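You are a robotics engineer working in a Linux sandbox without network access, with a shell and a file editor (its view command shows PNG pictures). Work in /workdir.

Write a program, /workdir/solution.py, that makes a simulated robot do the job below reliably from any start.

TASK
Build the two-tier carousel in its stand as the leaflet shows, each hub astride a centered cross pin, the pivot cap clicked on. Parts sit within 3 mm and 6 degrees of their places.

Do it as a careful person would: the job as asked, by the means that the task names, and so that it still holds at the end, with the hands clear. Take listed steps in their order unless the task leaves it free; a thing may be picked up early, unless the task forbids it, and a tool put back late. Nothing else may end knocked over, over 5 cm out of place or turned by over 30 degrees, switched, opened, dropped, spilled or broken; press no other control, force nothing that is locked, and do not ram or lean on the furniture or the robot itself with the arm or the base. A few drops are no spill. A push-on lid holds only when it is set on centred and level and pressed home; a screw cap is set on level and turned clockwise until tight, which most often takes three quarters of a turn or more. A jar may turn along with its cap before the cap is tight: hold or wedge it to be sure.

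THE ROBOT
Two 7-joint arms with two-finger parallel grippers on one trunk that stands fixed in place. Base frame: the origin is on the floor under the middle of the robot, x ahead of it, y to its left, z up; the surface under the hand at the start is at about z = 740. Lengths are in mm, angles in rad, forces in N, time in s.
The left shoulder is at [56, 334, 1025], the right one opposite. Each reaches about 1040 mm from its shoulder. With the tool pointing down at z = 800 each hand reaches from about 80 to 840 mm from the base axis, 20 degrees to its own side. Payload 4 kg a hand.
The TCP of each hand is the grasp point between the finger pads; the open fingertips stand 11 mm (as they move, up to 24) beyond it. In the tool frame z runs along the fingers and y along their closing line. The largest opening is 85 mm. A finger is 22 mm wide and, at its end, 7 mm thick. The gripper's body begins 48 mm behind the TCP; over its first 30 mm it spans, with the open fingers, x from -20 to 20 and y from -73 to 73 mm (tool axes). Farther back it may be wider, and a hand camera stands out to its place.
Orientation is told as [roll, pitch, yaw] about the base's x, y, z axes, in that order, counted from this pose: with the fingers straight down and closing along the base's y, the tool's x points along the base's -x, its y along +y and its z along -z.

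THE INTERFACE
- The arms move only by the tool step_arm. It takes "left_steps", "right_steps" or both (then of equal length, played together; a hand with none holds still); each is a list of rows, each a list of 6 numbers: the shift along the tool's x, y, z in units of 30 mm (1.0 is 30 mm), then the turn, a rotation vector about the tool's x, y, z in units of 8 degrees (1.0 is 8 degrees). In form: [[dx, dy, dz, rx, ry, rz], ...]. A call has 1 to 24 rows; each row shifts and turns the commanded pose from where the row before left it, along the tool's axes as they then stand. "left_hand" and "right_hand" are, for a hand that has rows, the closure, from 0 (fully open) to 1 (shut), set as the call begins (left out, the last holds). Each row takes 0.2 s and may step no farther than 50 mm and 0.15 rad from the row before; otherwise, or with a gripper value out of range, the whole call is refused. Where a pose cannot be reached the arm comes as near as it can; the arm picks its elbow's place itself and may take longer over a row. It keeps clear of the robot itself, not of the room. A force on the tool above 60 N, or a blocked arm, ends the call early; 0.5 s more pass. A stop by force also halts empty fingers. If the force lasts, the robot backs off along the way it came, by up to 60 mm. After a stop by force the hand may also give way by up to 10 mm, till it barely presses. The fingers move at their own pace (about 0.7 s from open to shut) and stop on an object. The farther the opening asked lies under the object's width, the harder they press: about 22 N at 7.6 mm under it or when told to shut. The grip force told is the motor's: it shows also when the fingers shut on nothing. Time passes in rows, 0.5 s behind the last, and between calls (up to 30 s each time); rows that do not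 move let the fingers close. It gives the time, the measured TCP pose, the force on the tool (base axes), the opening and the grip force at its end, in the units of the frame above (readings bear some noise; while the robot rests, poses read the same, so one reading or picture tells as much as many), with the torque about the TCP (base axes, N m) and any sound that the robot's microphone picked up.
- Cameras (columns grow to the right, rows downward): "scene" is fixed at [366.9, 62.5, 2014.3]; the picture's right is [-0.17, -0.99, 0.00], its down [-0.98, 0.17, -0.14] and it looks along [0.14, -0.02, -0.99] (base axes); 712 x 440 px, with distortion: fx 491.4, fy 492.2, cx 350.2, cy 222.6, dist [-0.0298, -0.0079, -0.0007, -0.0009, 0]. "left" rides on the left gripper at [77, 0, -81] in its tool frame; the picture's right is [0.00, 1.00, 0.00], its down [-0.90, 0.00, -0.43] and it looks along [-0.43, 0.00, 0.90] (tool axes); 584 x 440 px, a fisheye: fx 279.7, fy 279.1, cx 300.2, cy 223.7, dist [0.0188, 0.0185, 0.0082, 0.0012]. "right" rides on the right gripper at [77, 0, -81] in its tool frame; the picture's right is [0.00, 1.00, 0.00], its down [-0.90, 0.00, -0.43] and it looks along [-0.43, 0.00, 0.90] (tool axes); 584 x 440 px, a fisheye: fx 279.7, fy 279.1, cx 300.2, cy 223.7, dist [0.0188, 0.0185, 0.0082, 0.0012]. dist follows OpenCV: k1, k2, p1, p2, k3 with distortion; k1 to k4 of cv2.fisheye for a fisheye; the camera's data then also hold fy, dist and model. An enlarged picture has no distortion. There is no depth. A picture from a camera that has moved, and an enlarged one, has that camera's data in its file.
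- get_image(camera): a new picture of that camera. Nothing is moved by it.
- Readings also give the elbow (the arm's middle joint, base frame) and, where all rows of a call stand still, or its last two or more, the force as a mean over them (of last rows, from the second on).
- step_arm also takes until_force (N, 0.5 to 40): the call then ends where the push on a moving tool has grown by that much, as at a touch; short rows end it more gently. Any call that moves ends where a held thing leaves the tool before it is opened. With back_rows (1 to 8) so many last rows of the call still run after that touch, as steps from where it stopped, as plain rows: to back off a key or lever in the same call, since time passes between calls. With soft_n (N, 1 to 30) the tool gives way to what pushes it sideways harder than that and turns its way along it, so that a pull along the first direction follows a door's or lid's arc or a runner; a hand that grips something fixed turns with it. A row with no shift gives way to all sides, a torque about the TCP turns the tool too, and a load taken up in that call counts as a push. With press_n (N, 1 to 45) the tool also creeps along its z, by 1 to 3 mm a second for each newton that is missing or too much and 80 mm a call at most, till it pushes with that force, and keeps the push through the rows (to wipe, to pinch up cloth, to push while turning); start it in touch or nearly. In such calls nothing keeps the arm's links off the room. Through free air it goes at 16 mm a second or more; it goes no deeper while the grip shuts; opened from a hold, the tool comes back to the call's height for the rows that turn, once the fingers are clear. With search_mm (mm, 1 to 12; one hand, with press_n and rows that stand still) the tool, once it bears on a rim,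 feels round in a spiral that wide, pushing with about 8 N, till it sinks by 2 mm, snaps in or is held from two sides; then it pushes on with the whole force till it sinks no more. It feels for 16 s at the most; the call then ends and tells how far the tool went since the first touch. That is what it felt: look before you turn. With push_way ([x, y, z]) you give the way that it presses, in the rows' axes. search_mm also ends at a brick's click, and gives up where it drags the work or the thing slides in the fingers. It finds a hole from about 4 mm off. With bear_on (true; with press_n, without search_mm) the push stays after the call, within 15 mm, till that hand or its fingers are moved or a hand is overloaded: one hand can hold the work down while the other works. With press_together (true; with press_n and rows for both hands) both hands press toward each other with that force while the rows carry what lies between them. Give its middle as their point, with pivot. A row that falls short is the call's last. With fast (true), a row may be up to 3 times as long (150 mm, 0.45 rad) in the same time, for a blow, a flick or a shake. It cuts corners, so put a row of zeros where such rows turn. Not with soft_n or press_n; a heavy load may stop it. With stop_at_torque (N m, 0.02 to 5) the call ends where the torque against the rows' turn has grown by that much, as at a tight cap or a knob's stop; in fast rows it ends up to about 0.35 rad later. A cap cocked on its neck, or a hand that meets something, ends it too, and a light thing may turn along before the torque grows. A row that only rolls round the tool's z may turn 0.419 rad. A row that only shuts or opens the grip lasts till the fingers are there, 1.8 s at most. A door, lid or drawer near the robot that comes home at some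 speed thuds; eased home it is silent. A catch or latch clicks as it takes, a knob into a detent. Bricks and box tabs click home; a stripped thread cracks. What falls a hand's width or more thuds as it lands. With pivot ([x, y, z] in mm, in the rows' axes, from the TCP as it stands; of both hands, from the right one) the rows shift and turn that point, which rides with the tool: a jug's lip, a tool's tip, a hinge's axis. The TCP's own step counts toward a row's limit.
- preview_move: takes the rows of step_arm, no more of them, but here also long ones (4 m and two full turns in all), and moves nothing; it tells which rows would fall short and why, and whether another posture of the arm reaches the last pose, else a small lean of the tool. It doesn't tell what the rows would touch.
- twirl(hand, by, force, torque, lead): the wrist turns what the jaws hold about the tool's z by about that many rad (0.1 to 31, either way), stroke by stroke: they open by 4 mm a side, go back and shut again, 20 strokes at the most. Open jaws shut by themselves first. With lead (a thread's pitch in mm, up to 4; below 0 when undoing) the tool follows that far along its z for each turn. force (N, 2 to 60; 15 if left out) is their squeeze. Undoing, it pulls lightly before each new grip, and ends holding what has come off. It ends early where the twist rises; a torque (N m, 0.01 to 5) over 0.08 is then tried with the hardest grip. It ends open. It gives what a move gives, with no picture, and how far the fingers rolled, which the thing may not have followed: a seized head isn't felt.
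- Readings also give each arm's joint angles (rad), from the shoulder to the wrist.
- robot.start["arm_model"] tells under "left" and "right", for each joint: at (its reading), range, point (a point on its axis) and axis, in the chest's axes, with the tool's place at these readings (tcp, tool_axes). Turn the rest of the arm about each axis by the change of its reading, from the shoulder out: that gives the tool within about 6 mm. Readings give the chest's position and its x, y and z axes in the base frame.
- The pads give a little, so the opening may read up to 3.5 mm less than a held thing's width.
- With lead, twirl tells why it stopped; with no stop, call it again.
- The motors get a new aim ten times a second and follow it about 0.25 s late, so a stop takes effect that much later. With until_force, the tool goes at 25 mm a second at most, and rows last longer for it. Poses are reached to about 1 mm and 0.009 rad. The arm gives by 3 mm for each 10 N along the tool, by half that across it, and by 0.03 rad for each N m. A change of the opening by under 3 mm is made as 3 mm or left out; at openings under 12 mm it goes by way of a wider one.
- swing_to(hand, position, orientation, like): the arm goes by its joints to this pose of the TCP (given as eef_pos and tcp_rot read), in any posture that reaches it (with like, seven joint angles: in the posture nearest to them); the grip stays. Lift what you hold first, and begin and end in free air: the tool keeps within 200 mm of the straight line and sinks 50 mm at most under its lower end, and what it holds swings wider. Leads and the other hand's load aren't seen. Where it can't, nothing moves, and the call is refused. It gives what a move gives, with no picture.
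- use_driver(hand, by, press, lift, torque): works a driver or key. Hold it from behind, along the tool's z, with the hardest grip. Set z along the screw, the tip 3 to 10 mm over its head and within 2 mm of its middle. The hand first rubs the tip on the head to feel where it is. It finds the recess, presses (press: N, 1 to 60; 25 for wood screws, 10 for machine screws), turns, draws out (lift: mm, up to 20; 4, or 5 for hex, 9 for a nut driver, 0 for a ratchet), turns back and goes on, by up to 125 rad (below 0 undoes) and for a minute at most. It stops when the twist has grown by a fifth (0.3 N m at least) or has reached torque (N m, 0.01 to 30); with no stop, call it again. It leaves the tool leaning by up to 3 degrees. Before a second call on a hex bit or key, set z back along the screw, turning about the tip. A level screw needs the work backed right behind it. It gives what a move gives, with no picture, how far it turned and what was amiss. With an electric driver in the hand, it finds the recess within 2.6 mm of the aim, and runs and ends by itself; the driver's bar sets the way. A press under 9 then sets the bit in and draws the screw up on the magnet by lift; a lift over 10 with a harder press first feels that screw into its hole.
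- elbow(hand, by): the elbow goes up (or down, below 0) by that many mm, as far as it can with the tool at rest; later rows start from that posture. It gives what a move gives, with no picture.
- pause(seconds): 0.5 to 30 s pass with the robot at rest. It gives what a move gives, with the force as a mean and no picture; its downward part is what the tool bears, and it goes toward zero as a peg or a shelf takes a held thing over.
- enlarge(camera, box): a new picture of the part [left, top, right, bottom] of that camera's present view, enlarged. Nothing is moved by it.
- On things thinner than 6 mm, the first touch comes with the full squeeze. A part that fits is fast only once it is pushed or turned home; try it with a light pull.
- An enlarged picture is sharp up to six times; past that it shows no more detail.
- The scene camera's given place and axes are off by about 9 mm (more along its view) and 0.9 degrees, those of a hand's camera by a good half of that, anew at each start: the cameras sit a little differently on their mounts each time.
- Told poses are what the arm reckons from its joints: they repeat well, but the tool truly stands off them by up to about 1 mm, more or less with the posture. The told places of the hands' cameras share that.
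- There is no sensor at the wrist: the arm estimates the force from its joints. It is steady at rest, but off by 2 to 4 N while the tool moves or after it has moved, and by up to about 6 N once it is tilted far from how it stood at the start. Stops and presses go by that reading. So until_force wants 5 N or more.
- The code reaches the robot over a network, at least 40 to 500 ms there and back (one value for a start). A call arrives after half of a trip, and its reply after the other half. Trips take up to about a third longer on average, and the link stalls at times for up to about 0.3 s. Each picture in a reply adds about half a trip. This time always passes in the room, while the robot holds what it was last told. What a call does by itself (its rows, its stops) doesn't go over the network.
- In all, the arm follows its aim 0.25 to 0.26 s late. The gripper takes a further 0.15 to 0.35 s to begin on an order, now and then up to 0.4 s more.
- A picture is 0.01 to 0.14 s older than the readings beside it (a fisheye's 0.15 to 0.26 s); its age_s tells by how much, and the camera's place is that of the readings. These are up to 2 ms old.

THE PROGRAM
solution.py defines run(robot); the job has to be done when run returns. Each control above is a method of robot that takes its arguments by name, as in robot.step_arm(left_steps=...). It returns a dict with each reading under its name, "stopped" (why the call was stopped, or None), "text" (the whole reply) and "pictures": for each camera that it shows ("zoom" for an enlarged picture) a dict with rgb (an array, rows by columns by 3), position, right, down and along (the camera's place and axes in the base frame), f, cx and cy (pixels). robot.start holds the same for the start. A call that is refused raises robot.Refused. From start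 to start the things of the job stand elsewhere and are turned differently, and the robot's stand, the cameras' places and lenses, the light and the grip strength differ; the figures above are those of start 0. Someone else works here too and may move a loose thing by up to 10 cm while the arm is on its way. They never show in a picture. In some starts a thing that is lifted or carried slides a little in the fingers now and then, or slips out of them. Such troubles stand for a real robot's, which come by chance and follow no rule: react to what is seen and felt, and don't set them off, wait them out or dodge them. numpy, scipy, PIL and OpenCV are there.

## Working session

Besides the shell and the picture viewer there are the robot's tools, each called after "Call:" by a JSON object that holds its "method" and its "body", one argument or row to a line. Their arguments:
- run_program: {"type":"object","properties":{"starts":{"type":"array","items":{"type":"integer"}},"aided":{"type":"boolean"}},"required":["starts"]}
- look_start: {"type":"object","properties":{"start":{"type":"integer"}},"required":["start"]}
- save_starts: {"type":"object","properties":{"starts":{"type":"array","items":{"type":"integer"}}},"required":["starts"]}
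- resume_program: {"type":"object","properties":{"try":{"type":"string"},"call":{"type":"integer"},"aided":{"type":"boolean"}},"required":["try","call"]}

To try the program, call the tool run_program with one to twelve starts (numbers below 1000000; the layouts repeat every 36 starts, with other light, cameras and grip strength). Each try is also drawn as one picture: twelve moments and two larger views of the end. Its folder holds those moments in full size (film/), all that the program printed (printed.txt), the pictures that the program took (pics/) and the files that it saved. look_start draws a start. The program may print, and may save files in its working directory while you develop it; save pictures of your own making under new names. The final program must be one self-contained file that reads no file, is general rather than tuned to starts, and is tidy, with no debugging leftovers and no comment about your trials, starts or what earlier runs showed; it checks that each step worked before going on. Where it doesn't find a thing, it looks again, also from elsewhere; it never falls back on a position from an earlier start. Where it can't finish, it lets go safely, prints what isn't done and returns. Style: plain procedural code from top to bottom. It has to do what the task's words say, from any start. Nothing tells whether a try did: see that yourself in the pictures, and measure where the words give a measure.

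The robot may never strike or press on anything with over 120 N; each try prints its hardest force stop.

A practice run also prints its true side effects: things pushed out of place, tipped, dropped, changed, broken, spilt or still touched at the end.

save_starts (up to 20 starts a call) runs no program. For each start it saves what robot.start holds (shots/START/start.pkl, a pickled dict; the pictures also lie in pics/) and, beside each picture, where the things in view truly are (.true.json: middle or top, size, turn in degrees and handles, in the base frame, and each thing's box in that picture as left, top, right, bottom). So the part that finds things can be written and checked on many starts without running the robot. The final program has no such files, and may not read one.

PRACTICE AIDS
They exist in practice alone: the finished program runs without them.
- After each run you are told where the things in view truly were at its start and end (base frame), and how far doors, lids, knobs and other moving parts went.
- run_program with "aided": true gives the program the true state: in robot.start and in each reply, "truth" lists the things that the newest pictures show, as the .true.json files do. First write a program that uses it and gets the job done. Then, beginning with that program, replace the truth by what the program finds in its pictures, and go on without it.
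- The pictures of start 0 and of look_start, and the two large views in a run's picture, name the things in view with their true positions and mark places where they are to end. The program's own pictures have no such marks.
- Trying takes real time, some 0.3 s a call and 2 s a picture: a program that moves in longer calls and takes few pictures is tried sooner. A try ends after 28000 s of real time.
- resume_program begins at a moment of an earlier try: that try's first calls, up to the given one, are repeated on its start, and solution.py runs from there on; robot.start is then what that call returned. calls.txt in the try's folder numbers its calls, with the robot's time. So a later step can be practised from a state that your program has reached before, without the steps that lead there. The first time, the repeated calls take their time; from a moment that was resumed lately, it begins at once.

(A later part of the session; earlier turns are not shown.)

View /workdir/dev/m.png

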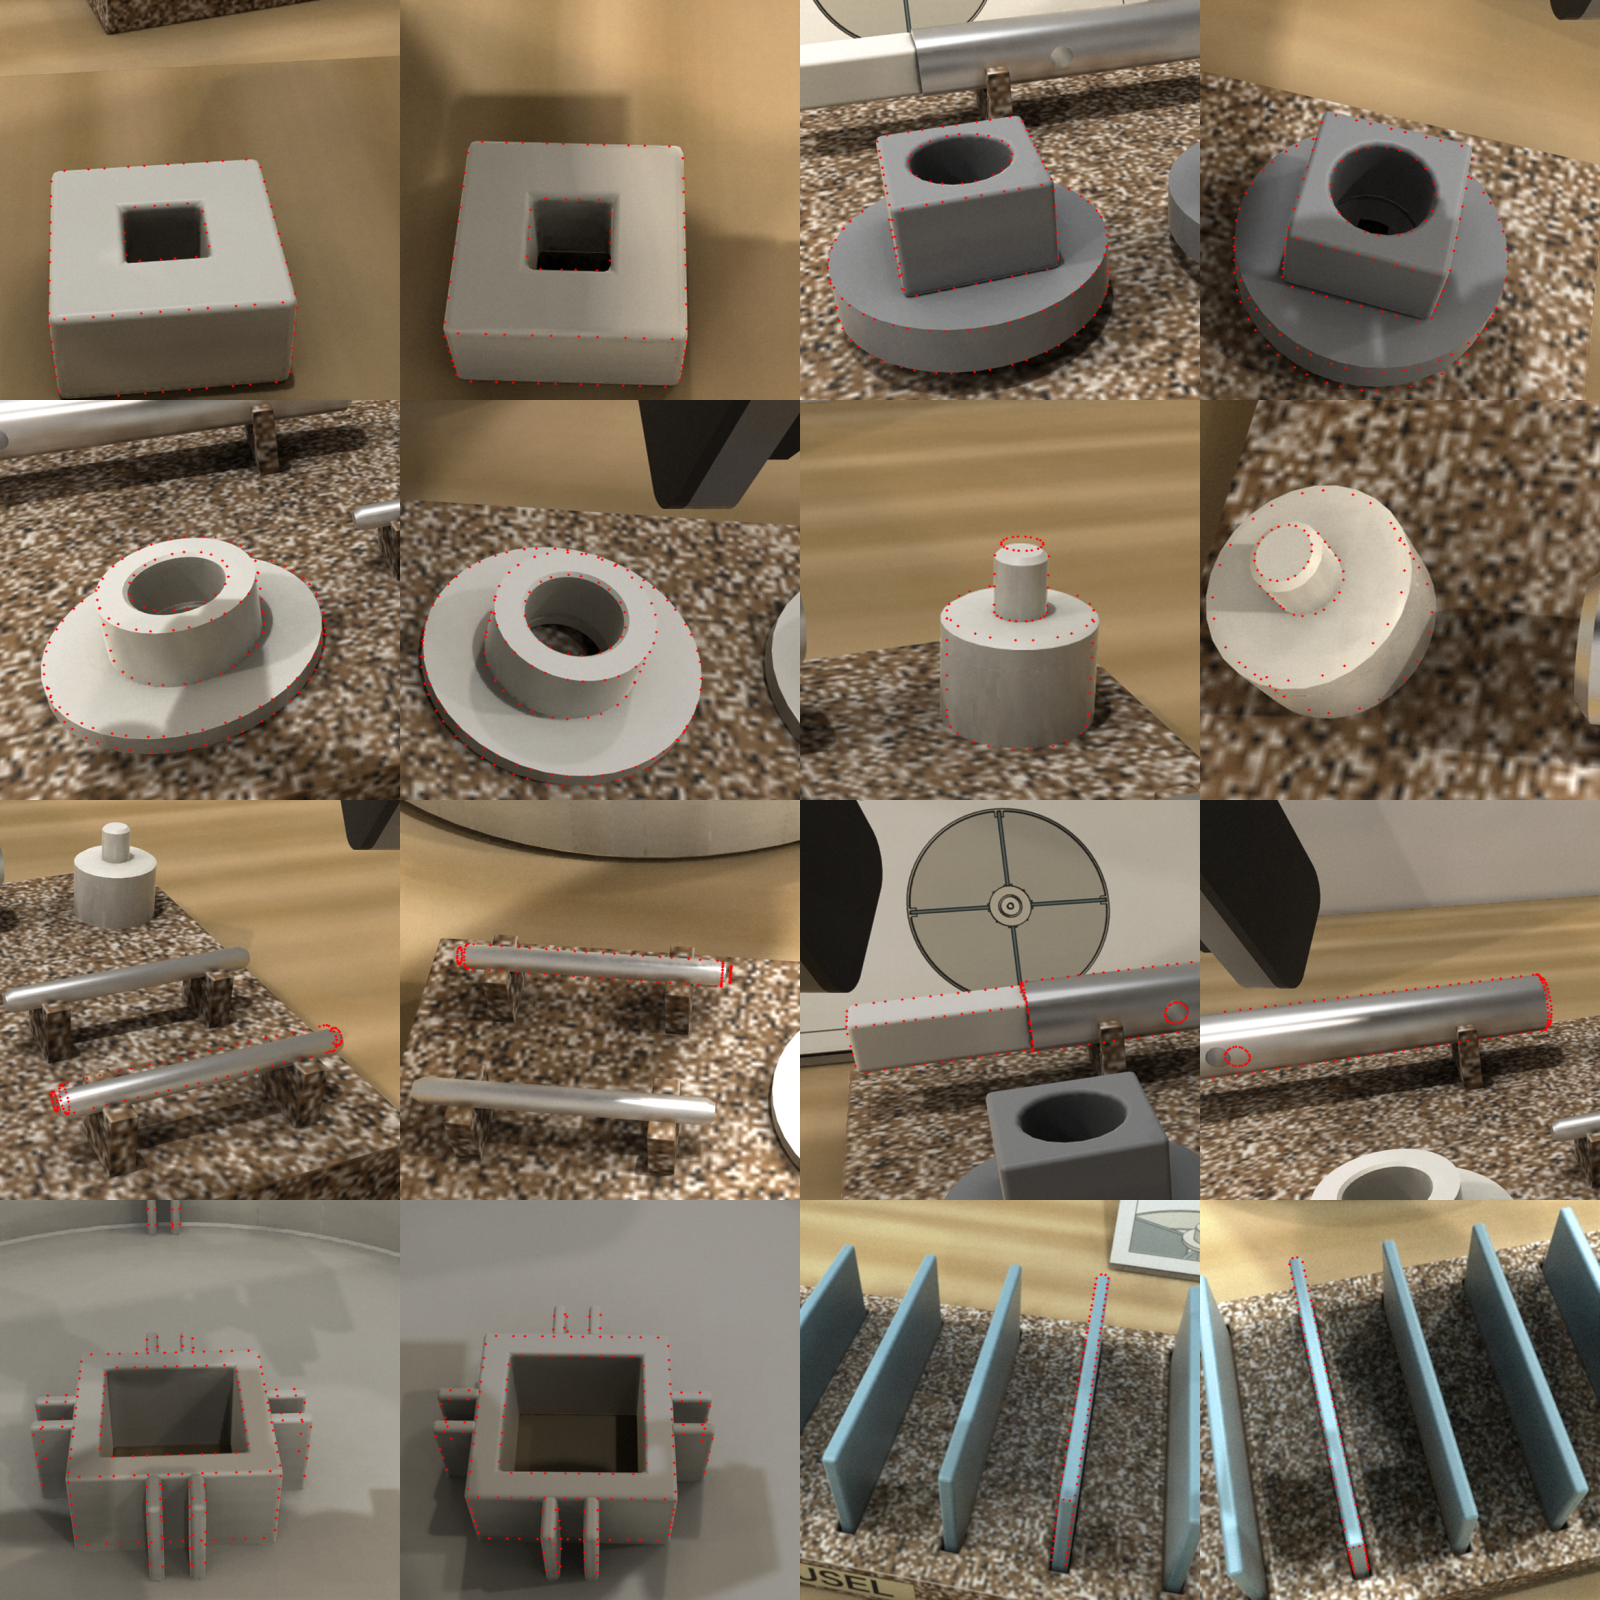

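```bash
cd /workdir && ls -la . src dev runs
```

```text
.:
total 44
drwxr-xr-x  8 agent agent 4096 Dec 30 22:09 .
drwxr-xr-x 22 root  root  4096 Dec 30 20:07 ..
drwxr-xr-x  2 agent agent 4096 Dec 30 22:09 dev
drwxr-xr-x  2 agent agent 4096 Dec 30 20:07 pics
drwxr-xr-x  9 agent agent 4096 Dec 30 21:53 runs
drwxr-xr-x 22 agent agent 4096 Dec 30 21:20 shots
-rw-r--r--  1 agent agent 7345 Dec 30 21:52 solution.py
drwxr-xr-x  2 agent agent 4096 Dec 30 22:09 src
drwxr-xr-x  3 agent agent 4096 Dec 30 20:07 start0

dev:
total 101608
drwxr-xr-x 2 agent agent     4096 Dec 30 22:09 .
drwxr-xr-x 8 agent agent     4096 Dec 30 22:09 ..
-rw-r--r-- 1 agent agent     2234 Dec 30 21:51 cal.py
-rw-r--r-- 1 agent agent     2918 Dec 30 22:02 cal2.py
-rw-r--r-- 1 agent agent     1390 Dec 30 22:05 cal3.py
-rw-r--r-- 1 agent agent     1656 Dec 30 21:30 dv.py
-rw-r--r-- 1 agent agent     2534 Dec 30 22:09 ft.py
-rw-r--r-- 1 agent agent     5518 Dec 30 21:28 lib0.py
-rw-r--r-- 1 agent agent  4040011 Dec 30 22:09 m.png
-rw-r--r-- 1 agent agent  1670032 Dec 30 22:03 m2.png
-rw-r--r-- 1 agent agent     1120 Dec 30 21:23 mont.py
-rw-r--r-- 1 agent agent 53232650 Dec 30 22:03 views19.pkl
-rw-r--r-- 1 agent agent 45055140 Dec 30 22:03 views19b.pkl

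runs:
total 36
drwxr-xr-x 9 agent agent 4096 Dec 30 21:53 .
drwxr-xr-x 8 agent agent 4096 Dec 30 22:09 ..
drwxr-xr-x 3 agent agent 4096 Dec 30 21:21 002_start1
drwxr-xr-x 4 agent agent 4096 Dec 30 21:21 003_start0
drwxr-xr-x 4 agent agent 4096 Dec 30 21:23 004_start0
drwxr-xr-x 4 agent agent 4096 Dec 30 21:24 005_start0
drwxr-xr-x 4 agent agent 4096 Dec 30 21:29 006_start0
drwxr-xr-x 4 agent agent 4096 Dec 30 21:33 007_start19
drwxr-xr-x 4 agent agent 4096 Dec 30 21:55 008_start19

src:
total 24
drwxr-xr-x 2 agent agent 4096 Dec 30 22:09 .
drwxr-xr-x 8 agent agent 4096 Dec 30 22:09 ..
-rw-r--r-- 1 agent agent 5695 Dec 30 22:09 a_base.py
-rw-r--r-- 1 agent agent 7722 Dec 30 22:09 b_vision.py
```

```bash
cd /workdir && cat src/a_base.py src/b_vision.py
```

```text
"""Builds the two-tier corner carousel as its leaflet shows.

Lengths are in mm and angles in rad. A pose is a 4 x 4 matrix in the base frame. Every part is
found with the hand cameras, which are calibrated first, by fitting a model of its edges.
"""
import math

import cv2
import numpy as np
from numpy.linalg import inv, norm
from scipy.optimize import least_squares
from scipy.spatial.transform import Rotation

# ---------------------------------------------------------------- poses

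QUARTER = math.pi / 2


def shift(x=0.0, y=0.0, z=0.0):
    pose = np.eye(4)
    pose[:3, 3] = x, y, z
    return pose


def turn(x=0.0, y=0.0, z=0.0):
    pose = np.eye(4)
    pose[:3, :3] = Rotation.from_rotvec([x, y, z]).as_matrix()
    return pose


def nudge(six):
    return shift(*six[:3]) @ turn(*six[3:])


def gap(a, b):
    """Shift and turn from pose a to pose b, in the axes of a."""
    d = inv(a) @ b
    return np.r_[d[:3, 3], Rotation.from_matrix(d[:3, :3]).as_rotvec()]


def carry(pose, points):
    return np.asarray(points, float) @ pose[:3, :3].T + pose[:3, 3]


def unit(v):
    return v / np.maximum(norm(v, axis=-1, keepdims=True), 1e-9)


def heading(pose):
    return math.atan2(pose[1, 0], pose[0, 0])


def lean(tilt):
    """The fingers point down and, by tilt, ahead along x; the camera trails behind them."""
    return turn(y=-tilt) @ np.diag([-1.0, 1.0, -1.0, 1.0])


# ---------------------------------------------------------------- the parts

TABLE_Z, FOAM_Z, SOCKET_Z = 740.0, 760.0, 796.0
FOOT, POLE_TOP, POLE_R, HOLES = 44.0, 279.0, 9.5, (39.0, 184.0)
HUB_FLANGE, HUB_TOP, TRAY_FLOOR, TRAY_TOP, SLOT_R = 16.0, 36.0, 3.0, 26.0, 79.4
SAMPLES = 7


def pieces(curve, length, size):
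    """Cuts a curve, given over 0..1, into short runs of sample points."""
    count = max(1, round(length / size))
    return curve((np.arange(count)[:, None] + np.linspace(0.05, 0.95, SAMPLES)) / count)


def line(a, b, outward=(0, 0, 0), fillet=0.0, size=7.0):
    """A straight edge; a rounded one lies a little inside the sharp corner."""
    a, b, outward = np.array(a, float), np.array(b, float), unit(np.array(outward, float))
    trim = unit(b - a) * fillet
    a, b = a + trim - 0.414 * fillet * outward, b - trim - 0.414 * fillet * outward
    return [(run, outward, fillet) for run in pieces(lambda t: a + t[..., None] * (b - a), norm(b - a), size)]


def loop(curve, length, size):
    runs = pieces(lambda t: np.stack(np.broadcast_arrays(*curve(2 * math.pi * t)), -1), length, size)
    return [(run, np.zeros(3), 0.0) for run in runs]


def ring(radius, z, size=7.0):
    return loop(lambda a: (radius * np.cos(a), radius * np.sin(a), z), 6.3 * radius, min(size, 0.6 * radius))


def fourfold(edges):
    turns = [turn(z=k * QUARTER) for k in range(4)]
    return [(carry(t, run), carry(t, outward), fillet) for t in turns for run, outward, fillet in edges]


def block(low, high, fillet, size=7.0):
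    edges = []
    for axis in range(3):
        for first, second in ((0, 0), (0, 1), (1, 0), (1, 1)):
            side = np.roll([0.5, first, second], axis)
            a = np.where(side == 1, high, low).astype(float)
            b = np.where(side == 0, low, high).astype(float)
            edges += line(a, b, 2 * side - 1, fillet, size)
    return edges


def square_hole(half, z, fillet):
    return fourfold(line((half, -half, z), (half, half, z), (-1, 0, 1), fillet))


def cross_hole(z, side):
    return loop(lambda a: (side * np.sqrt(POLE_R ** 2 - (3.2 * np.cos(a)) ** 2), 3.2 * np.cos(a), z + 3.2 * np.sin(a)), 20, 1.7)


def model(edges, barrels=(), boxes=(), tubes=()):
    """Barrels (radius, from, to) show two side lines; boxes and tubes (inner, outer, from, to) hide what is behind."""
    runs, outward, fillet = (np.array(column) for column in zip(*edges))
    tubes = list(tubes) + [(0, *barrel) for barrel in barrels]
    return dict(runs=runs, outward=outward, fillet=fillet, barrels=barrels, boxes=boxes, tubes=tubes)


SOCKET_BOX = ((-20, -20, -20), (20, 20, 0))
FOOT_BOX = ((-6.7, -6.7, -FOOT), (6.7, 6.7, 0))
HUB_BOX = ((-15, -15, HUB_FLANGE), (15, 15, HUB_TOP))
BOSS_BOX = ((-21.7, -21.7, TRAY_FLOOR), (21.7, 21.7, 24))
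PLATE_BOX = ((-56.5, -2.5, -25), (56.5, 2.5, 25))
RIB_BOXES = [((x0, y - 1.5, TRAY_FLOOR), (x1, y + 1.5, top))
             for x0, x1, top in ((21.7, 30.7, 24), (128, 137, TRAY_TOP)) for y in (-4.3, 4.3)]
MODELS = {
    "socket": model(block(*SOCKET_BOX, 1.0) + square_hole(7.0, 0, 1.0), boxes=[SOCKET_BOX]),
    "pole": model(block(*FOOT_BOX, 1.0) + ring(POLE_R, 0, 3) + ring(POLE_R - 1.5, POLE_TOP, 3) + ring(POLE_R, POLE_TOP - 1.5, 3)
                  + [e for z in HOLES for side in (-1, 1) for e in cross_hole(z, side)],
                  barrels=[(POLE_R, 0, POLE_TOP - 1.5)], boxes=[FOOT_BOX]),
    "pin": model(ring(2, -33) + ring(2, 33) + ring(3, -31) + ring(3, 31), barrels=[(3, -31, 31)]),
    "hub": model(block(*HUB_BOX, 1.0) + ring(9.9, HUB_TOP) + ring(28, HUB_FLANGE) + ring(28, 6),
                 barrels=[(28, 6, HUB_FLANGE)], boxes=[HUB_BOX]),
    "tray": model(block(*BOSS_BOX, 1.0) + square_hole(15.35, 24, 1.0) + ring(140, TRAY_TOP, 14) + ring(137, TRAY_TOP, 14)
                  + fourfold([e for box in RIB_BOXES for e in block(*box, 1.0, 9) if norm(e[0][-1] - e[0][0]) > 3]),
                  boxes=[BOSS_BOX], tubes=[(136.5, 140.5, 0, TRAY_TOP), (15, 140, -2, TRAY_FLOOR)]),
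    "partition": model(block(*PLATE_BOX, 1.0), boxes=[PLATE_BOX]),
    "collar": model(ring(29, 0) + ring(29, 4) + ring(16, 4) + ring(16, 18) + ring(10, 18), barrels=[(29, 0, 4), (16, 4, 18)]),
    "cap": model(ring(12.5, 0) + ring(12.5, 20) + ring(4.5, 20) + ring(3.5, 32), barrels=[(12.5, 0, 20), (4.5, 20, 31)]),
}


# ---------------------------------------------------------------- fitting a part to pictures

MOUNT = np.array([[0, -0.9028, -0.43, 77], [1, 0, 0, 0], [0, -0.43, 0.9028, -81], [0, 0, 0, 1]])
mount_error = {}


def camera_pose(view):
    return view["tool"] @ MOUNT @ nudge(mount_error[view["hand"]])


def project(view, points):
    """Pixels of the points, and their depths."""
    local = carry(inv(camera_pose(view)), points)
    depth = np.maximum(local[..., 2], 1.0)
    return local[..., :2] / depth[..., None] * view["f"] + view["centre"], depth


def sample(image, pixels):
    pixels = pixels.astype(np.float32)
    return cv2.remap(image, pixels[..., 0], pixels[..., 1], cv2.INTER_LINEAR, borderMode=cv2.BORDER_REPLICATE)


def in_picture(view, pixels):
    return np.all((pixels > 2) & (pixels < np.array(view["image"].shape[1::-1]) - 3), axis=-1)


def fingertip(width):
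    """How far the fingertips stand beyond the TCP."""
    return 24.3 - 13.3 * ((width - 6) / 79) ** 2


def gripper_shape(width):
    tip, half = fingertip(width), width / 2
    boxes = [((-11, half, tip - 45), (11, half + 14, tip)), ((-11, -half - 14, tip - 45), (11, -half, tip)),
             ((-19, -75, -100), (19, 75, tip - 39))]
    return dict(boxes=boxes, tubes=[])


def hidden(shape, pose, eye, points, margin):
    """Which of the points a shape, grown by the margin, hides from the eye."""
    points, eye = carry(inv(pose), points), carry(inv(pose), eye)
    steps = np.cumsum(np.linspace(0.8, 3.0, 110))[:, None]
    rays = points[..., None, :] + unit(eye - points)[..., None, :] * steps
    radius, z = np.hypot(rays[..., 0], rays[..., 1]), rays[..., 2]
    inside = np.zeros(z.shape, bool)
    for low, high in shape["boxes"]:
        inside |= np.all((rays > np.subtract(low, margin)) & (rays < np.add(high, margin)), axis=-1)
    for inner, outer, bottom, top in shape["tubes"]:
        inside |= (radius < outer + margin) & (radius >= inner) & (z > bottom - margin) & (z < top + margin)
    return np.any(inside & (steps[:, 0] < norm(eye - points, axis=-1)[..., None]), axis=-1)


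def visible_edges(kind, pose, view, others):
    """Runs of edge points of a part that this view should show, in the base frame."""
    shape, eye = MODELS[kind], camera_pose(view)[:3, 3]
    local_eye = carry(inv(pose), eye)
    runs, outward = shape["runs"], shape["outward"]
    along, sight = unit(runs[:, -1] - runs[:, 0]), local_eye - runs[:, SAMPLES // 2]
    sight = unit(sight - along * np.sum(sight * along, 1, keepdims=True))
    facing = np.sum(outward * sight, 1, keepdims=True)
    rim = np.where(facing < 0.707, unit(outward - facing * sight) - outward, 0)
    runs = (runs + (shape["fillet"][:, None] * rim)[:, None])[facing[:, 0] > -0.7]
    for radius, bottom, top in shape["barrels"]:
        half = math.acos(min(1.0, radius / max(norm(local_eye[:2]), 1e-6)))
        for angle in math.atan2(local_eye[1], local_eye[0]) + np.array([-half, half]):
            x, y = radius * math.cos(angle), radius * math.sin(angle)
            runs = np.concatenate([runs, [edge[0] for edge in line((x, y, bottom), (x, y, top))]])
    runs = carry(pose, runs)
    pixels, depth = project(view, runs)
    shown = norm(pixels[:, -1] - pixels[:, 0], axis=1) * depth[:, 0] / view["f"] / norm(runs[:, -1] - runs[:, 0], axis=1)
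    runs = runs[np.all(in_picture(view, pixels), 1) & (shown > 0.2) & (runs[:, SAMPLES // 2, 2] > view["floor"])]
    blockers = [(shape, pose, -0.5), (gripper_shape(view["width"]), view["tool"], 1.0)]
    for blocker, where, margin in blockers + [(MODELS[name], where, 0.5) for name, where in others]:
        runs = runs[~np.any(hidden(blocker, where, eye, runs[:, [0, -1]], margin), 1)]
    return runs


def edge_candidates(view, runs, basis, reach):
    """For each run: how a nudge in the basis moves it across itself, and the clearest image edges beside it (mm)."""
    pixels, depth = project(view, runs)
    scale = view["f"] / depth[:, SAMPLES // 2]
    across = unit(np.gradient(pixels, axis=1))[..., ::-1] * [1, -1]
    middle = carry(inv(basis), runs[:, SAMPLES // 2])
    jacobian = np.stack([np.sum((project(view, carry(basis @ nudge(step), middle))[0] - pixels[:, SAMPLES // 2])
                                * across[:, SAMPLES // 2], 1) for step in np.eye(6) * 1e-4], 1) / 1e-4 / scale[:, None]
    blur = max(1.1, np.median(scale) * max(0.15, reach / 30))
    pitch = blur / np.median(scale) / 1.5
    offsets = np.arange(-math.ceil(reach / pitch) - 2, math.ceil(reach / pitch) + 3) * pitch
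    grid = pixels[:, :, None] + across[:, :, None] * (offsets * scale[:, None, None])[..., None]
    colour = sample(cv2.GaussianBlur(view["image"], (0, 0), blur), grid.reshape(-1, len(offsets), 2))
    slope = 3.75 * np.gradient(colour.reshape(*grid.shape[:3], 3), axis=2)
    contrast = np.sqrt(np.mean(slope.mean(1) ** 2, -1))
    clarity = contrast ** 2 / (contrast ** 2 + 0.7 * slope.var(1).mean(-1) + 0.04 ** 2)
    before, here, after = contrast[:, :-2], contrast[:, 1:-1], contrast[:, 2:]
    usable = (here > before) & (here >= after) & in_picture(view, grid[:, SAMPLES // 2, 1:-1])
    strength = np.where(usable, clarity[:, 1:-1] * (0.7 + 0.3 * here / (here + 0.15)), 0)
    place = offsets[1:-1] + pitch * np.clip(0.5 * (before - after) / np.minimum(before - 2 * here + after, -1e-9), -0.5, 0.5)
    best = np.argsort(-strength, axis=1)[:, :6]
    return jacobian, np.take_along_axis(place, best, 1), np.take_along_axis(strength, best, 1)


def fit(kind, guess, views, spread, basis=None, others=()):
    """The pose of a part that best explains the views, and the share of its edges that are seen there.

    spread says how far the guess may be off along and about the axes of the basis, which is the part itself if none is given.
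    """
    basis = guess if basis is None else basis
    spread, local, x = np.array(spread, float), inv(basis) @ guess, np.zeros(6)
    random = np.random.default_rng(0)
    start = float(np.clip(max(spread[:3].max(), 25 * spread[3:].max()) / 2, 0.5, 4.0))
    for stage, tolerance in enumerate(np.geomspace(start, 0.25, 4)):
        here = basis @ nudge(x)
        reach = max(1.5, 6 * tolerance)
        found = [(view, visible_edges(kind, here @ local, view, others)) for view in views]
        found = [edge_candidates(view, runs, here, reach) for view, runs in found if len(runs)]
        if sum(len(f[0]) for f in found) < 6:
            return guess, 0.0
        jacobian, place, strength = (np.concatenate(column) for column in zip(*found))
        jacobian, start_at = jacobian * spread, x / spread

        def agreement(steps):
            miss = (steps @ jacobian.T)[..., None].astype(np.float32) - place.astype(np.float32)
            return strength * np.exp(-0.5 * (miss / tolerance) ** 2)

        def best_of(steps):
            return steps[np.argmax(agreement(steps).max(-1).sum(-1) - 0.3 * np.sum((start_at + steps) ** 2, -1))]

        step = best_of(np.vstack([np.zeros(6), random.normal(0, tolerance / start, (600 if stage == 0 else 150, 6))]))
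        for direction in np.linalg.svd(jacobian, full_matrices=False)[2]:
            span = min(2.5, reach / max(np.abs(jacobian @ direction).max(), 1e-6))
            step = best_of(step + np.linspace(-span, span, 31)[:, None] * direction)
        for _ in range(8):
            match = agreement(step)
            weight = match.max(1) / (2 * tolerance) ** 2
            target = place[np.arange(len(place)), match.argmax(1)]
            step = np.linalg.solve(jacobian.T * weight @ jacobian + np.eye(6), jacobian.T @ (weight * target) - start_at)
        x = gap(basis, here @ nudge(step * spread))
    return basis @ nudge(x) @ local, float(np.mean(agreement(step).max(1)))
```

```bash
cd /workdir && cat dev/lib0.py dev/dv.py dev/cal2.py dev/ft.py
```

```text
import numpy as np, cv2, math
from scipy.spatial.transform import Rotation as Rot
R0 = np.diag([-1.0, 1.0, -1.0])
def rot(roll=0, pitch=0, yaw=0):
    return Rot.from_euler("xyz", [roll, pitch, yaw]).as_matrix() @ R0
def rpy(R):
    return Rot.from_matrix(R @ R0).as_euler("xyz")
S = {}
def note(r):
    S["last"] = r
    return r
def pose(h):
    r = S["last"]
    return np.array(r[h + "_eef_pos"], float), rot(*r[h + "_tcp_rot"])
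def rows_to(p0, Ra, p1, Rb, step=40.0, turn=0.13):
    rv = Rot.from_matrix(Ra.T @ Rb).as_rotvec()
    n = max(1, math.ceil(np.linalg.norm(p1 - p0) / step), math.ceil(np.linalg.norm(rv) / turn))
    rows = []
    for i in range(n):
        Ri = Ra @ Rot.from_rotvec(rv * i / n).as_matrix()
        rows.append(list(Ri.T @ (p1 - p0) / n / 30) + list(rv / n / math.radians(8)))
    return [[float(v) for v in r] for r in rows]
def move(robot, h, p, R=None, grip=None, step=40.0, **kw):
    p0, Ra = pose(h)
    rows = rows_to(p0, Ra, np.array(p, float), Ra if R is None else R, step)
    for i in range(0, len(rows), 24):
        a = {h + "_steps": rows[i:i + 24]}
        if grip is not None: a[h + "_hand"] = grip
        r = note(robot.step_arm(**a, **kw))
        if r["stopped"]: break
    return r
def show(h, tag=""):
    r = S["last"]
    print(tag, "t", r["time"], r[h+"_eef_pos"], r[h+"_tcp_rot"], "F", r[h+"_force"], "M", r[h+"_moment"], "w", r[h+"_width"], r[h+"_grasp_force"], "q", r[h+"_joint angles"], r["stopped"])
FISH = {}
def hand_cam(h):
    c = FISH[h]
    p, R = pose(h)
    Rc = R @ np.array([[0, 1, 0], [-0.9017, 0, -0.4323], [-0.4323, 0, 0.9017]]).T
    return p + R @ np.array([77, 0, -81.0]), Rc, c
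def fish_px(h, P):
    pos, Rc, c = hand_cam(h)
    v = (np.atleast_2d(P) - pos) @ Rc
    r = np.hypot(v[:, 0], v[:, 1]); th = np.arctan2(r, v[:, 2]); k = c["dist"]
    td = th * (1 + k[0] * th**2 + k[1] * th**4 + k[2] * th**6 + k[3] * th**8)
    return np.c_[c["cx"] + c["f"] * td * v[:, 0] / np.maximum(r, 1e-9), c["cy"] + c["fy"] * td * v[:, 1] / np.maximum(r, 1e-9)]
def zoom(robot, h, P, half):
    pos, Rc, c = hand_cam(h)
    u, v = fish_px(h, np.array(P, float))[0]
    s = max(half * c["f"] / np.linalg.norm(P - pos), 20)
    box = [max(0, u - s), max(0, v - s), min(584, u + s), min(440, v + s)]
    r = robot.enlarge(camera=h, box=[int(round(b)) for b in box])
    print("zoom", P, r["text"], r["pictures"]["zoom"]["f"])
    return r
def init(robot):
    note(robot.start)
    for h in ("left", "right"): FISH[h] = robot.start["pictures"][h]
ARM = {}
def init_arms(start):
    for h in ("left", "right"):
        m = start["arm_model"][h]
        c = np.array(start["chest position"], float)
        ax = np.array(m["axis"], float); ax /= np.linalg.norm(ax, axis=1)[:, None]
        ARM[h] = dict(at=np.array(m["at"]), lim=np.array(m["range"]), pt=np.array(m["point"]) + c, ax=ax,
                      tcp=np.array(m["tcp"]) + c, R=Rot.from_matrix(np.array(m["tool_axes"]).T).as_matrix())
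def fk(h, q):
    a = ARM[h]; q = np.atleast_2d(q)
    R = np.tile(np.eye(3), (len(q), 1, 1)); t = np.zeros((len(q), 3)); pts = []; axs = []
    for i in range(7):
        pts.append(R @ a["pt"][i] + t); axs.append(R @ a["ax"][i])
        R = R @ Rot.from_rotvec(np.outer(q[:, i] - a["at"][i], a["ax"][i])).as_matrix()
        t = pts[-1] - R @ a["pt"][i]
    return R @ a["tcp"] + t, R @ a["R"], np.stack(pts, 1), np.stack(axs, 1)
def ik(h, q, p, R, n=40):
    q = np.array(np.atleast_2d(q), float); lim = ARM[h]["lim"]
    for _ in range(n):
        pp, RR, pts, axs = fk(h, q)
        e = np.c_[(p - pp) / 300, Rot.from_matrix(R @ RR.transpose(0, 2, 1)).as_rotvec()]
        J = np.concatenate([np.cross(axs, pp[:, None] - pts) / 300, axs], 2).transpose(0, 2, 1)
        d = (J.transpose(0, 2, 1) @ np.linalg.solve(J @ J.transpose(0, 2, 1) + 1e-3 * np.eye(6), e[..., None]))[..., 0]
        q = np.clip(q + d * np.minimum(1, 0.5 / (np.abs(d).max(1, keepdims=True) + 1e-9)), lim[:, 0], lim[:, 1])
    return q, np.linalg.norm(e, axis=1)
def lean(az, tilt):
    return rot(0, -tilt, az)
def joints(h):
    return np.array(S["last"][h + "_joint angles"], float)
def best_q(h, p, R, w=0.15):
    rng = np.random.default_rng(0); lim = ARM[h]["lim"]
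    s = joints(h) + rng.normal(0, 1, (100, 7)) * [0.6, .3, .6, .3, 1.2, .6, 2.5]
    s[0] = joints(h)
    q, e = ik(h, np.clip(s, lim[:, 0], lim[:, 1]), p, R)
    m = np.minimum(q - lim[:, 0], lim[:, 1] - q).min(1)
    el = fk(h, q)[2][:, 3, 2]
    sc = np.minimum(m, 0.5) - w * np.abs(q - joints(h)).max(1) + np.minimum(el - 1250, 0) / 200 - 100 * (e > 0.003)
    return q[np.argmax(sc)]
def swing(robot, h, p, R, q=None):
    q = best_q(h, np.array(p, float), R) if q is None else q
    t0 = S["last"]["time"]; q0 = joints(h)
    r = note(robot.swing_to(hand=h, position=[float(v) for v in p], orientation=[float(v) for v in rpy(R)], like=[float(v) for v in q]))
    pp, RR, _, _ = fk(h, joints(h))
    print("swing", h, "dt %.1f" % (r["time"] - t0), "dq %.2f" % np.abs(q - q0).max(), "q", np.round(q, 2), "dev", np.round(np.abs(joints(h) - q).max(), 3), "perr", np.round(pose(h)[0] - p, 1), "rerr", np.round(Rot.from_matrix(pose(h)[1] @ R.T).as_rotvec(), 3), "fkerr", np.round(pp[0] - pose(h)[0], 1), r["stopped"])
    return r
def cam_pose(target, az, pitch, dist):
    """tool pose whose camera looks at target along azimuth az, pitch from vertical"""
    R = lean(az, pitch - 0.447)
    along = R @ np.array([-0.4323, 0, 0.9017])
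    return np.array(target) - dist * along - R @ np.array([77, 0, -81.0]), R
import json, cv2, numpy as np, glob, sys
from scipy.spatial.transform import Rotation as Rot
def load(f):
    f=f[:-4] if f.endswith('.png') else f
    d=json.load(open(f+'.json')); d['rgb']=cv2.imread(f+'.png')[:,:,::-1].copy()
    for k in ('position','right','down','along'): d[k]=np.array(d[k],float)
    return d
def Rc(d): return np.c_[d['right'],d['down'],d['along']]
def proj(d,P):
    v=(np.atleast_2d(P)-d['position'])@Rc(d)
    return np.c_[d['cx']+d['f']*v[:,0]/v[:,2], d['cy']+d['f']*v[:,1]/v[:,2]]
def plane_view(d,o,ex,ey,xr,yr,res=4,grid=10,gain=1.0):
    xs=np.arange(xr[0],xr[1],1/res); ys=np.arange(yr[0],yr[1],1/res)
    X,Y=np.meshgrid(xs,ys)
    P=np.array(o)+X[...,None]*np.array(ex)+Y[...,None]*np.array(ey)
    uv=proj(d,P.reshape(-1,3)).reshape(*X.shape,2).astype(np.float32)
    im=cv2.remap(d['rgb'][:,:,::-1],uv[...,0],uv[...,1],cv2.INTER_CUBIC)
    im=np.clip(im*gain,0,255).astype(np.uint8)
    if grid:
        ov=im.copy()
        for x in range(int(np.ceil(xr[0]/grid))*grid,int(xr[1]),grid):
            u=int(round((x-xr[0])*res)); cv2.line(ov,(u,0),(u,im.shape[0]),(0,0,255),1); cv2.putText(im,str(x),(u+1,10),0,0.3,(255,0,0)); cv2.putText(ov,str(x),(u+1,10),0,0.3,(255,0,0))
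        for y in range(int(np.ceil(yr[0]/grid))*grid,int(yr[1]),grid):
            v=int(round((y-yr[0])*res)); cv2.line(ov,(0,v),(im.shape[1],v),(0,0,255),1); cv2.putText(im,str(y),(0,v-1),0,0.3,(255,0,0)); cv2.putText(ov,str(y),(0,v-1),0,0.3,(255,0,0))
        im=cv2.addWeighted(im,0.65,ov,0.35,0)
    return im
def hcat(ims):
    h=max(i.shape[0] for i in ims)
    return np.hstack([np.pad(i,((0,h-i.shape[0]),(0,4),(0,0))) for i in ims])
import sys,pickle; sys.path.insert(0,'/workdir/dev')
from cal import *
def matches(V,T):
    sift=cv2.SIFT_create(1500,contrastThreshold=0.02); F=[]
    for d in V:
        im=plane_view(d,T,[1,0,0],[0,1,0],(-100,100),(-100,100),2.5,0)
        k,des=sift.detectAndCompute(cv2.cvtColor(im,cv2.COLOR_BGR2GRAY),None)
        P=np.array([p.pt for p in k])/2.5+[-100,-100]; P=np.c_[P+T[:2],np.full(len(P),T[2])]
        F.append((proj(d,P),des,P))
    M=[]
    for i in range(len(V)):
        for j in range(i):
            m=[a for a,b in cv2.BFMatcher().knnMatch(F[i][1],F[j][1],k=2) if a.distance<0.7*b.distance]
            a=np.array([k.queryIdx for k in m],int); b=np.array([k.trainIdx for k in m],int)
            if len(a)<15: continue
            dd=F[i][2][a]-F[j][2][b]
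            ok=np.linalg.norm(dd-np.median(dd,0),axis=1)<4
            if ok.sum()<15: continue
            k=np.flatnonzero(ok)[::max(1,ok.sum()//80)]
            M.append((i,j,F[i][0][a[k]],F[j][0][b[k]]))
    return M
def solve(V,M,T,sub,zs=1.0):
    M=[m for m in M if m[0] in sub and m[1] in sub]
    def res(x):
        C=[corrected(d,x) for d in V]
        r=np.concatenate([(back(C[i],a,T[2]+x[6])-back(C[j],b,T[2]+x[6]))[:,:2].ravel() for i,j,a,b in M])
        return np.r_[r,np.full(50,x[6]*0.3/zs)]
    s=least_squares(res,np.zeros(7),loss='soft_l1',f_scale=0.3,x_scale=[1,1,1,.005,.005,.005,1])
    print(sub,'n',len(s.fun)//2,'pairs',len(M),'x',np.round(s.x[:3],2),np.round(np.degrees(s.x[3:6]),3),round(s.x[6],2),'med',np.median(np.abs(s.fun)).round(3))
    return s.x
D=pickle.load(open('/workdir/runs/008_start19/views.pkl','rb'))
X={}
for h,T in (("right", np.array([625, -190, 760.])), ("left", np.array([610, 360, 760.]))):
    V=[d for d in D if d['tag']=='cal' and d['hand']==h]
    M=matches(V,T)
    X[h]=solve(V,M,T,list(range(9)),10)
    for sub in (range(9),range(7),[1,2,3,4,5,6],[1,2,3,4,7,8],[1,2,3,4]): solve(V,M,T,list(sub))
    print([np.round(d['eef'][0]-d['eef0'][0],1).tolist() for d in V])
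    print(np.mean([d['eef'][1].T@(d['position']-d['eef'][0]) for d in V],0), np.mean([d['eef'][1].T@Rc(d) for d in V],0).T.round(4))
pickle.dump([corrected(d,X[d['hand']]) for d in D],open('/workdir/dev/views19b.pkl','wb'))
D0=pickle.load(open('/workdir/runs/007_start19/views.pkl','rb'))
pickle.dump([corrected(d,X[d['hand']]) for d in D0],open('/workdir/dev/views19.pkl','wb'))
V=[corrected(d,X['right']) for d in D if d['tag']=='small']
T=back(V[0],np.array([[292.,292]]),760)[0]
ref=None
for d in V:
    im=cv2.cvtColor(plane_view(d,T,[1,0,0],[0,1,0],(-16,16),(-16,16),10,0),cv2.COLOR_BGR2GRAY).astype(np.float32)
    if ref is None: ref=im
    s,_=cv2.phaseCorrelate(ref,im,cv2.createHanningWindow(im.shape[::-1],cv2.CV_32F))
    print('cmd',np.round(d['cmd'],2),'told-cmd',np.round(d['eef'][0]-V[0]['eef'][0]-d['cmd'],2),'settle',np.round(d['eef'][0]-d['eef0'][0],1),'ortho shift',np.round(np.array(s)/10,2))
import sys,pickle,time
for f in ('a_base','b_vision'): exec(open(f'/workdir/src/{f}.py').read())
mount_error.update(left=np.zeros(6),right=np.zeros(6))
def asview(d,floor=0):
    C=np.eye(4); C[:3,:3]=Rotation.from_matrix(np.c_[d['right'],d['down'],d['along']]).as_matrix(); C[:3,3]=d['position']
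    return dict(tool=C@inv(MOUNT),hand='left',f=d['f'],centre=np.array([d['cx'],d['cy']]),image=np.log(d['rgb'].astype(np.float32)+12),width=85,floor=floor)
def overlay(kind,pose,v,others=(),size=None,crop=True):
    im=np.clip((np.exp(v['image'])-12)*(150/np.percentile(np.exp(v['image']),70)),0,255).astype(np.uint8)[...,::-1].copy()
    px=project(v,visible_edges(kind,pose,v,others))[0]
    for run in px:
        for p in run[1::4]: cv2.circle(im,tuple(int(round(c*8)) for c in p),10,(0,0,255),-1,cv2.LINE_AA,3)
    im=im[::-1,::-1]
    return cv2.resize(im,(size,size),interpolation=cv2.INTER_AREA) if size else im
def desc(T): return f"{np.round(T[:3,3],2)} rpy {np.round(Rotation.from_matrix(T[:3,:3]).as_euler('xyz',degrees=True),2)}"
def sheet(ims,cols,out='/workdir/dev/m.png'):
    ims=list(ims)
    while len(ims)%cols: ims.append(ims[0]*0)
    cv2.imwrite(out,np.vstack([np.hstack(ims[i:i+cols]) for i in range(0,len(ims),cols)]))
if __name__=='__main__':
    V=[asview(d) for d in pickle.load(open('/workdir/dev/views19.pkl','rb'))]
    B=pickle.load(open('/workdir/dev/views19b.pkl','rb')); Pv=[asview(d,760) for d in B if d['tag']=='part']
    r=math.radians; ims=[]
    lying=lambda x,y,z,a: shift(x,y,z)@turn(z=r(a))@turn(x=QUARTER)
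    cases=[('socket',shift(368,5,796)@turn(z=r(-7)),[V[i] for i in (44,46,48,50)]),
      ('hub',shift(587,-64,760)@turn(z=r(0)),[V[i] for i in (10,13,16,19)]),
      ('collar',shift(596,-285,760),[V[i] for i in (23,27,31,35)]),
      ('cap',shift(683,-377,760),[V[i] for i in (24,28,32,36)]),
      ('pin',lying(577,-360,775,2),[V[i] for i in (22,26,30,34)]),
      ('pole',lying(676,-178,781.5,3)@shift(z=-117.5),[V[i] for i in (12,18,25,33)]),
      ('tray',shift(360,-376,740)@turn(z=r(168)),[V[i] for i in (38,40,42)]),
      ('partition',shift(616,272,771),Pv)]
    for kind,T,vs in cases:
        sp=[3,3,1,.01,.01,.08] if kind not in('pin','pole') else [3,1,3,.01,.03,.05]
        t=time.time(); P,s=fit(kind,T,vs,sp); print(kind,desc(P),round(s,2),'%.1fs'%(time.time()-t))
        for v in vs:
            Q,s=fit(kind,T,[v],sp); print('    ',np.round(gap(P,Q)*[1,1,1,57,57,57],2),round(s,2))
        ims+=[overlay(kind,P,v,size=400) for v in (vs[0],vs[-2])]
    sheet(ims,4)
```

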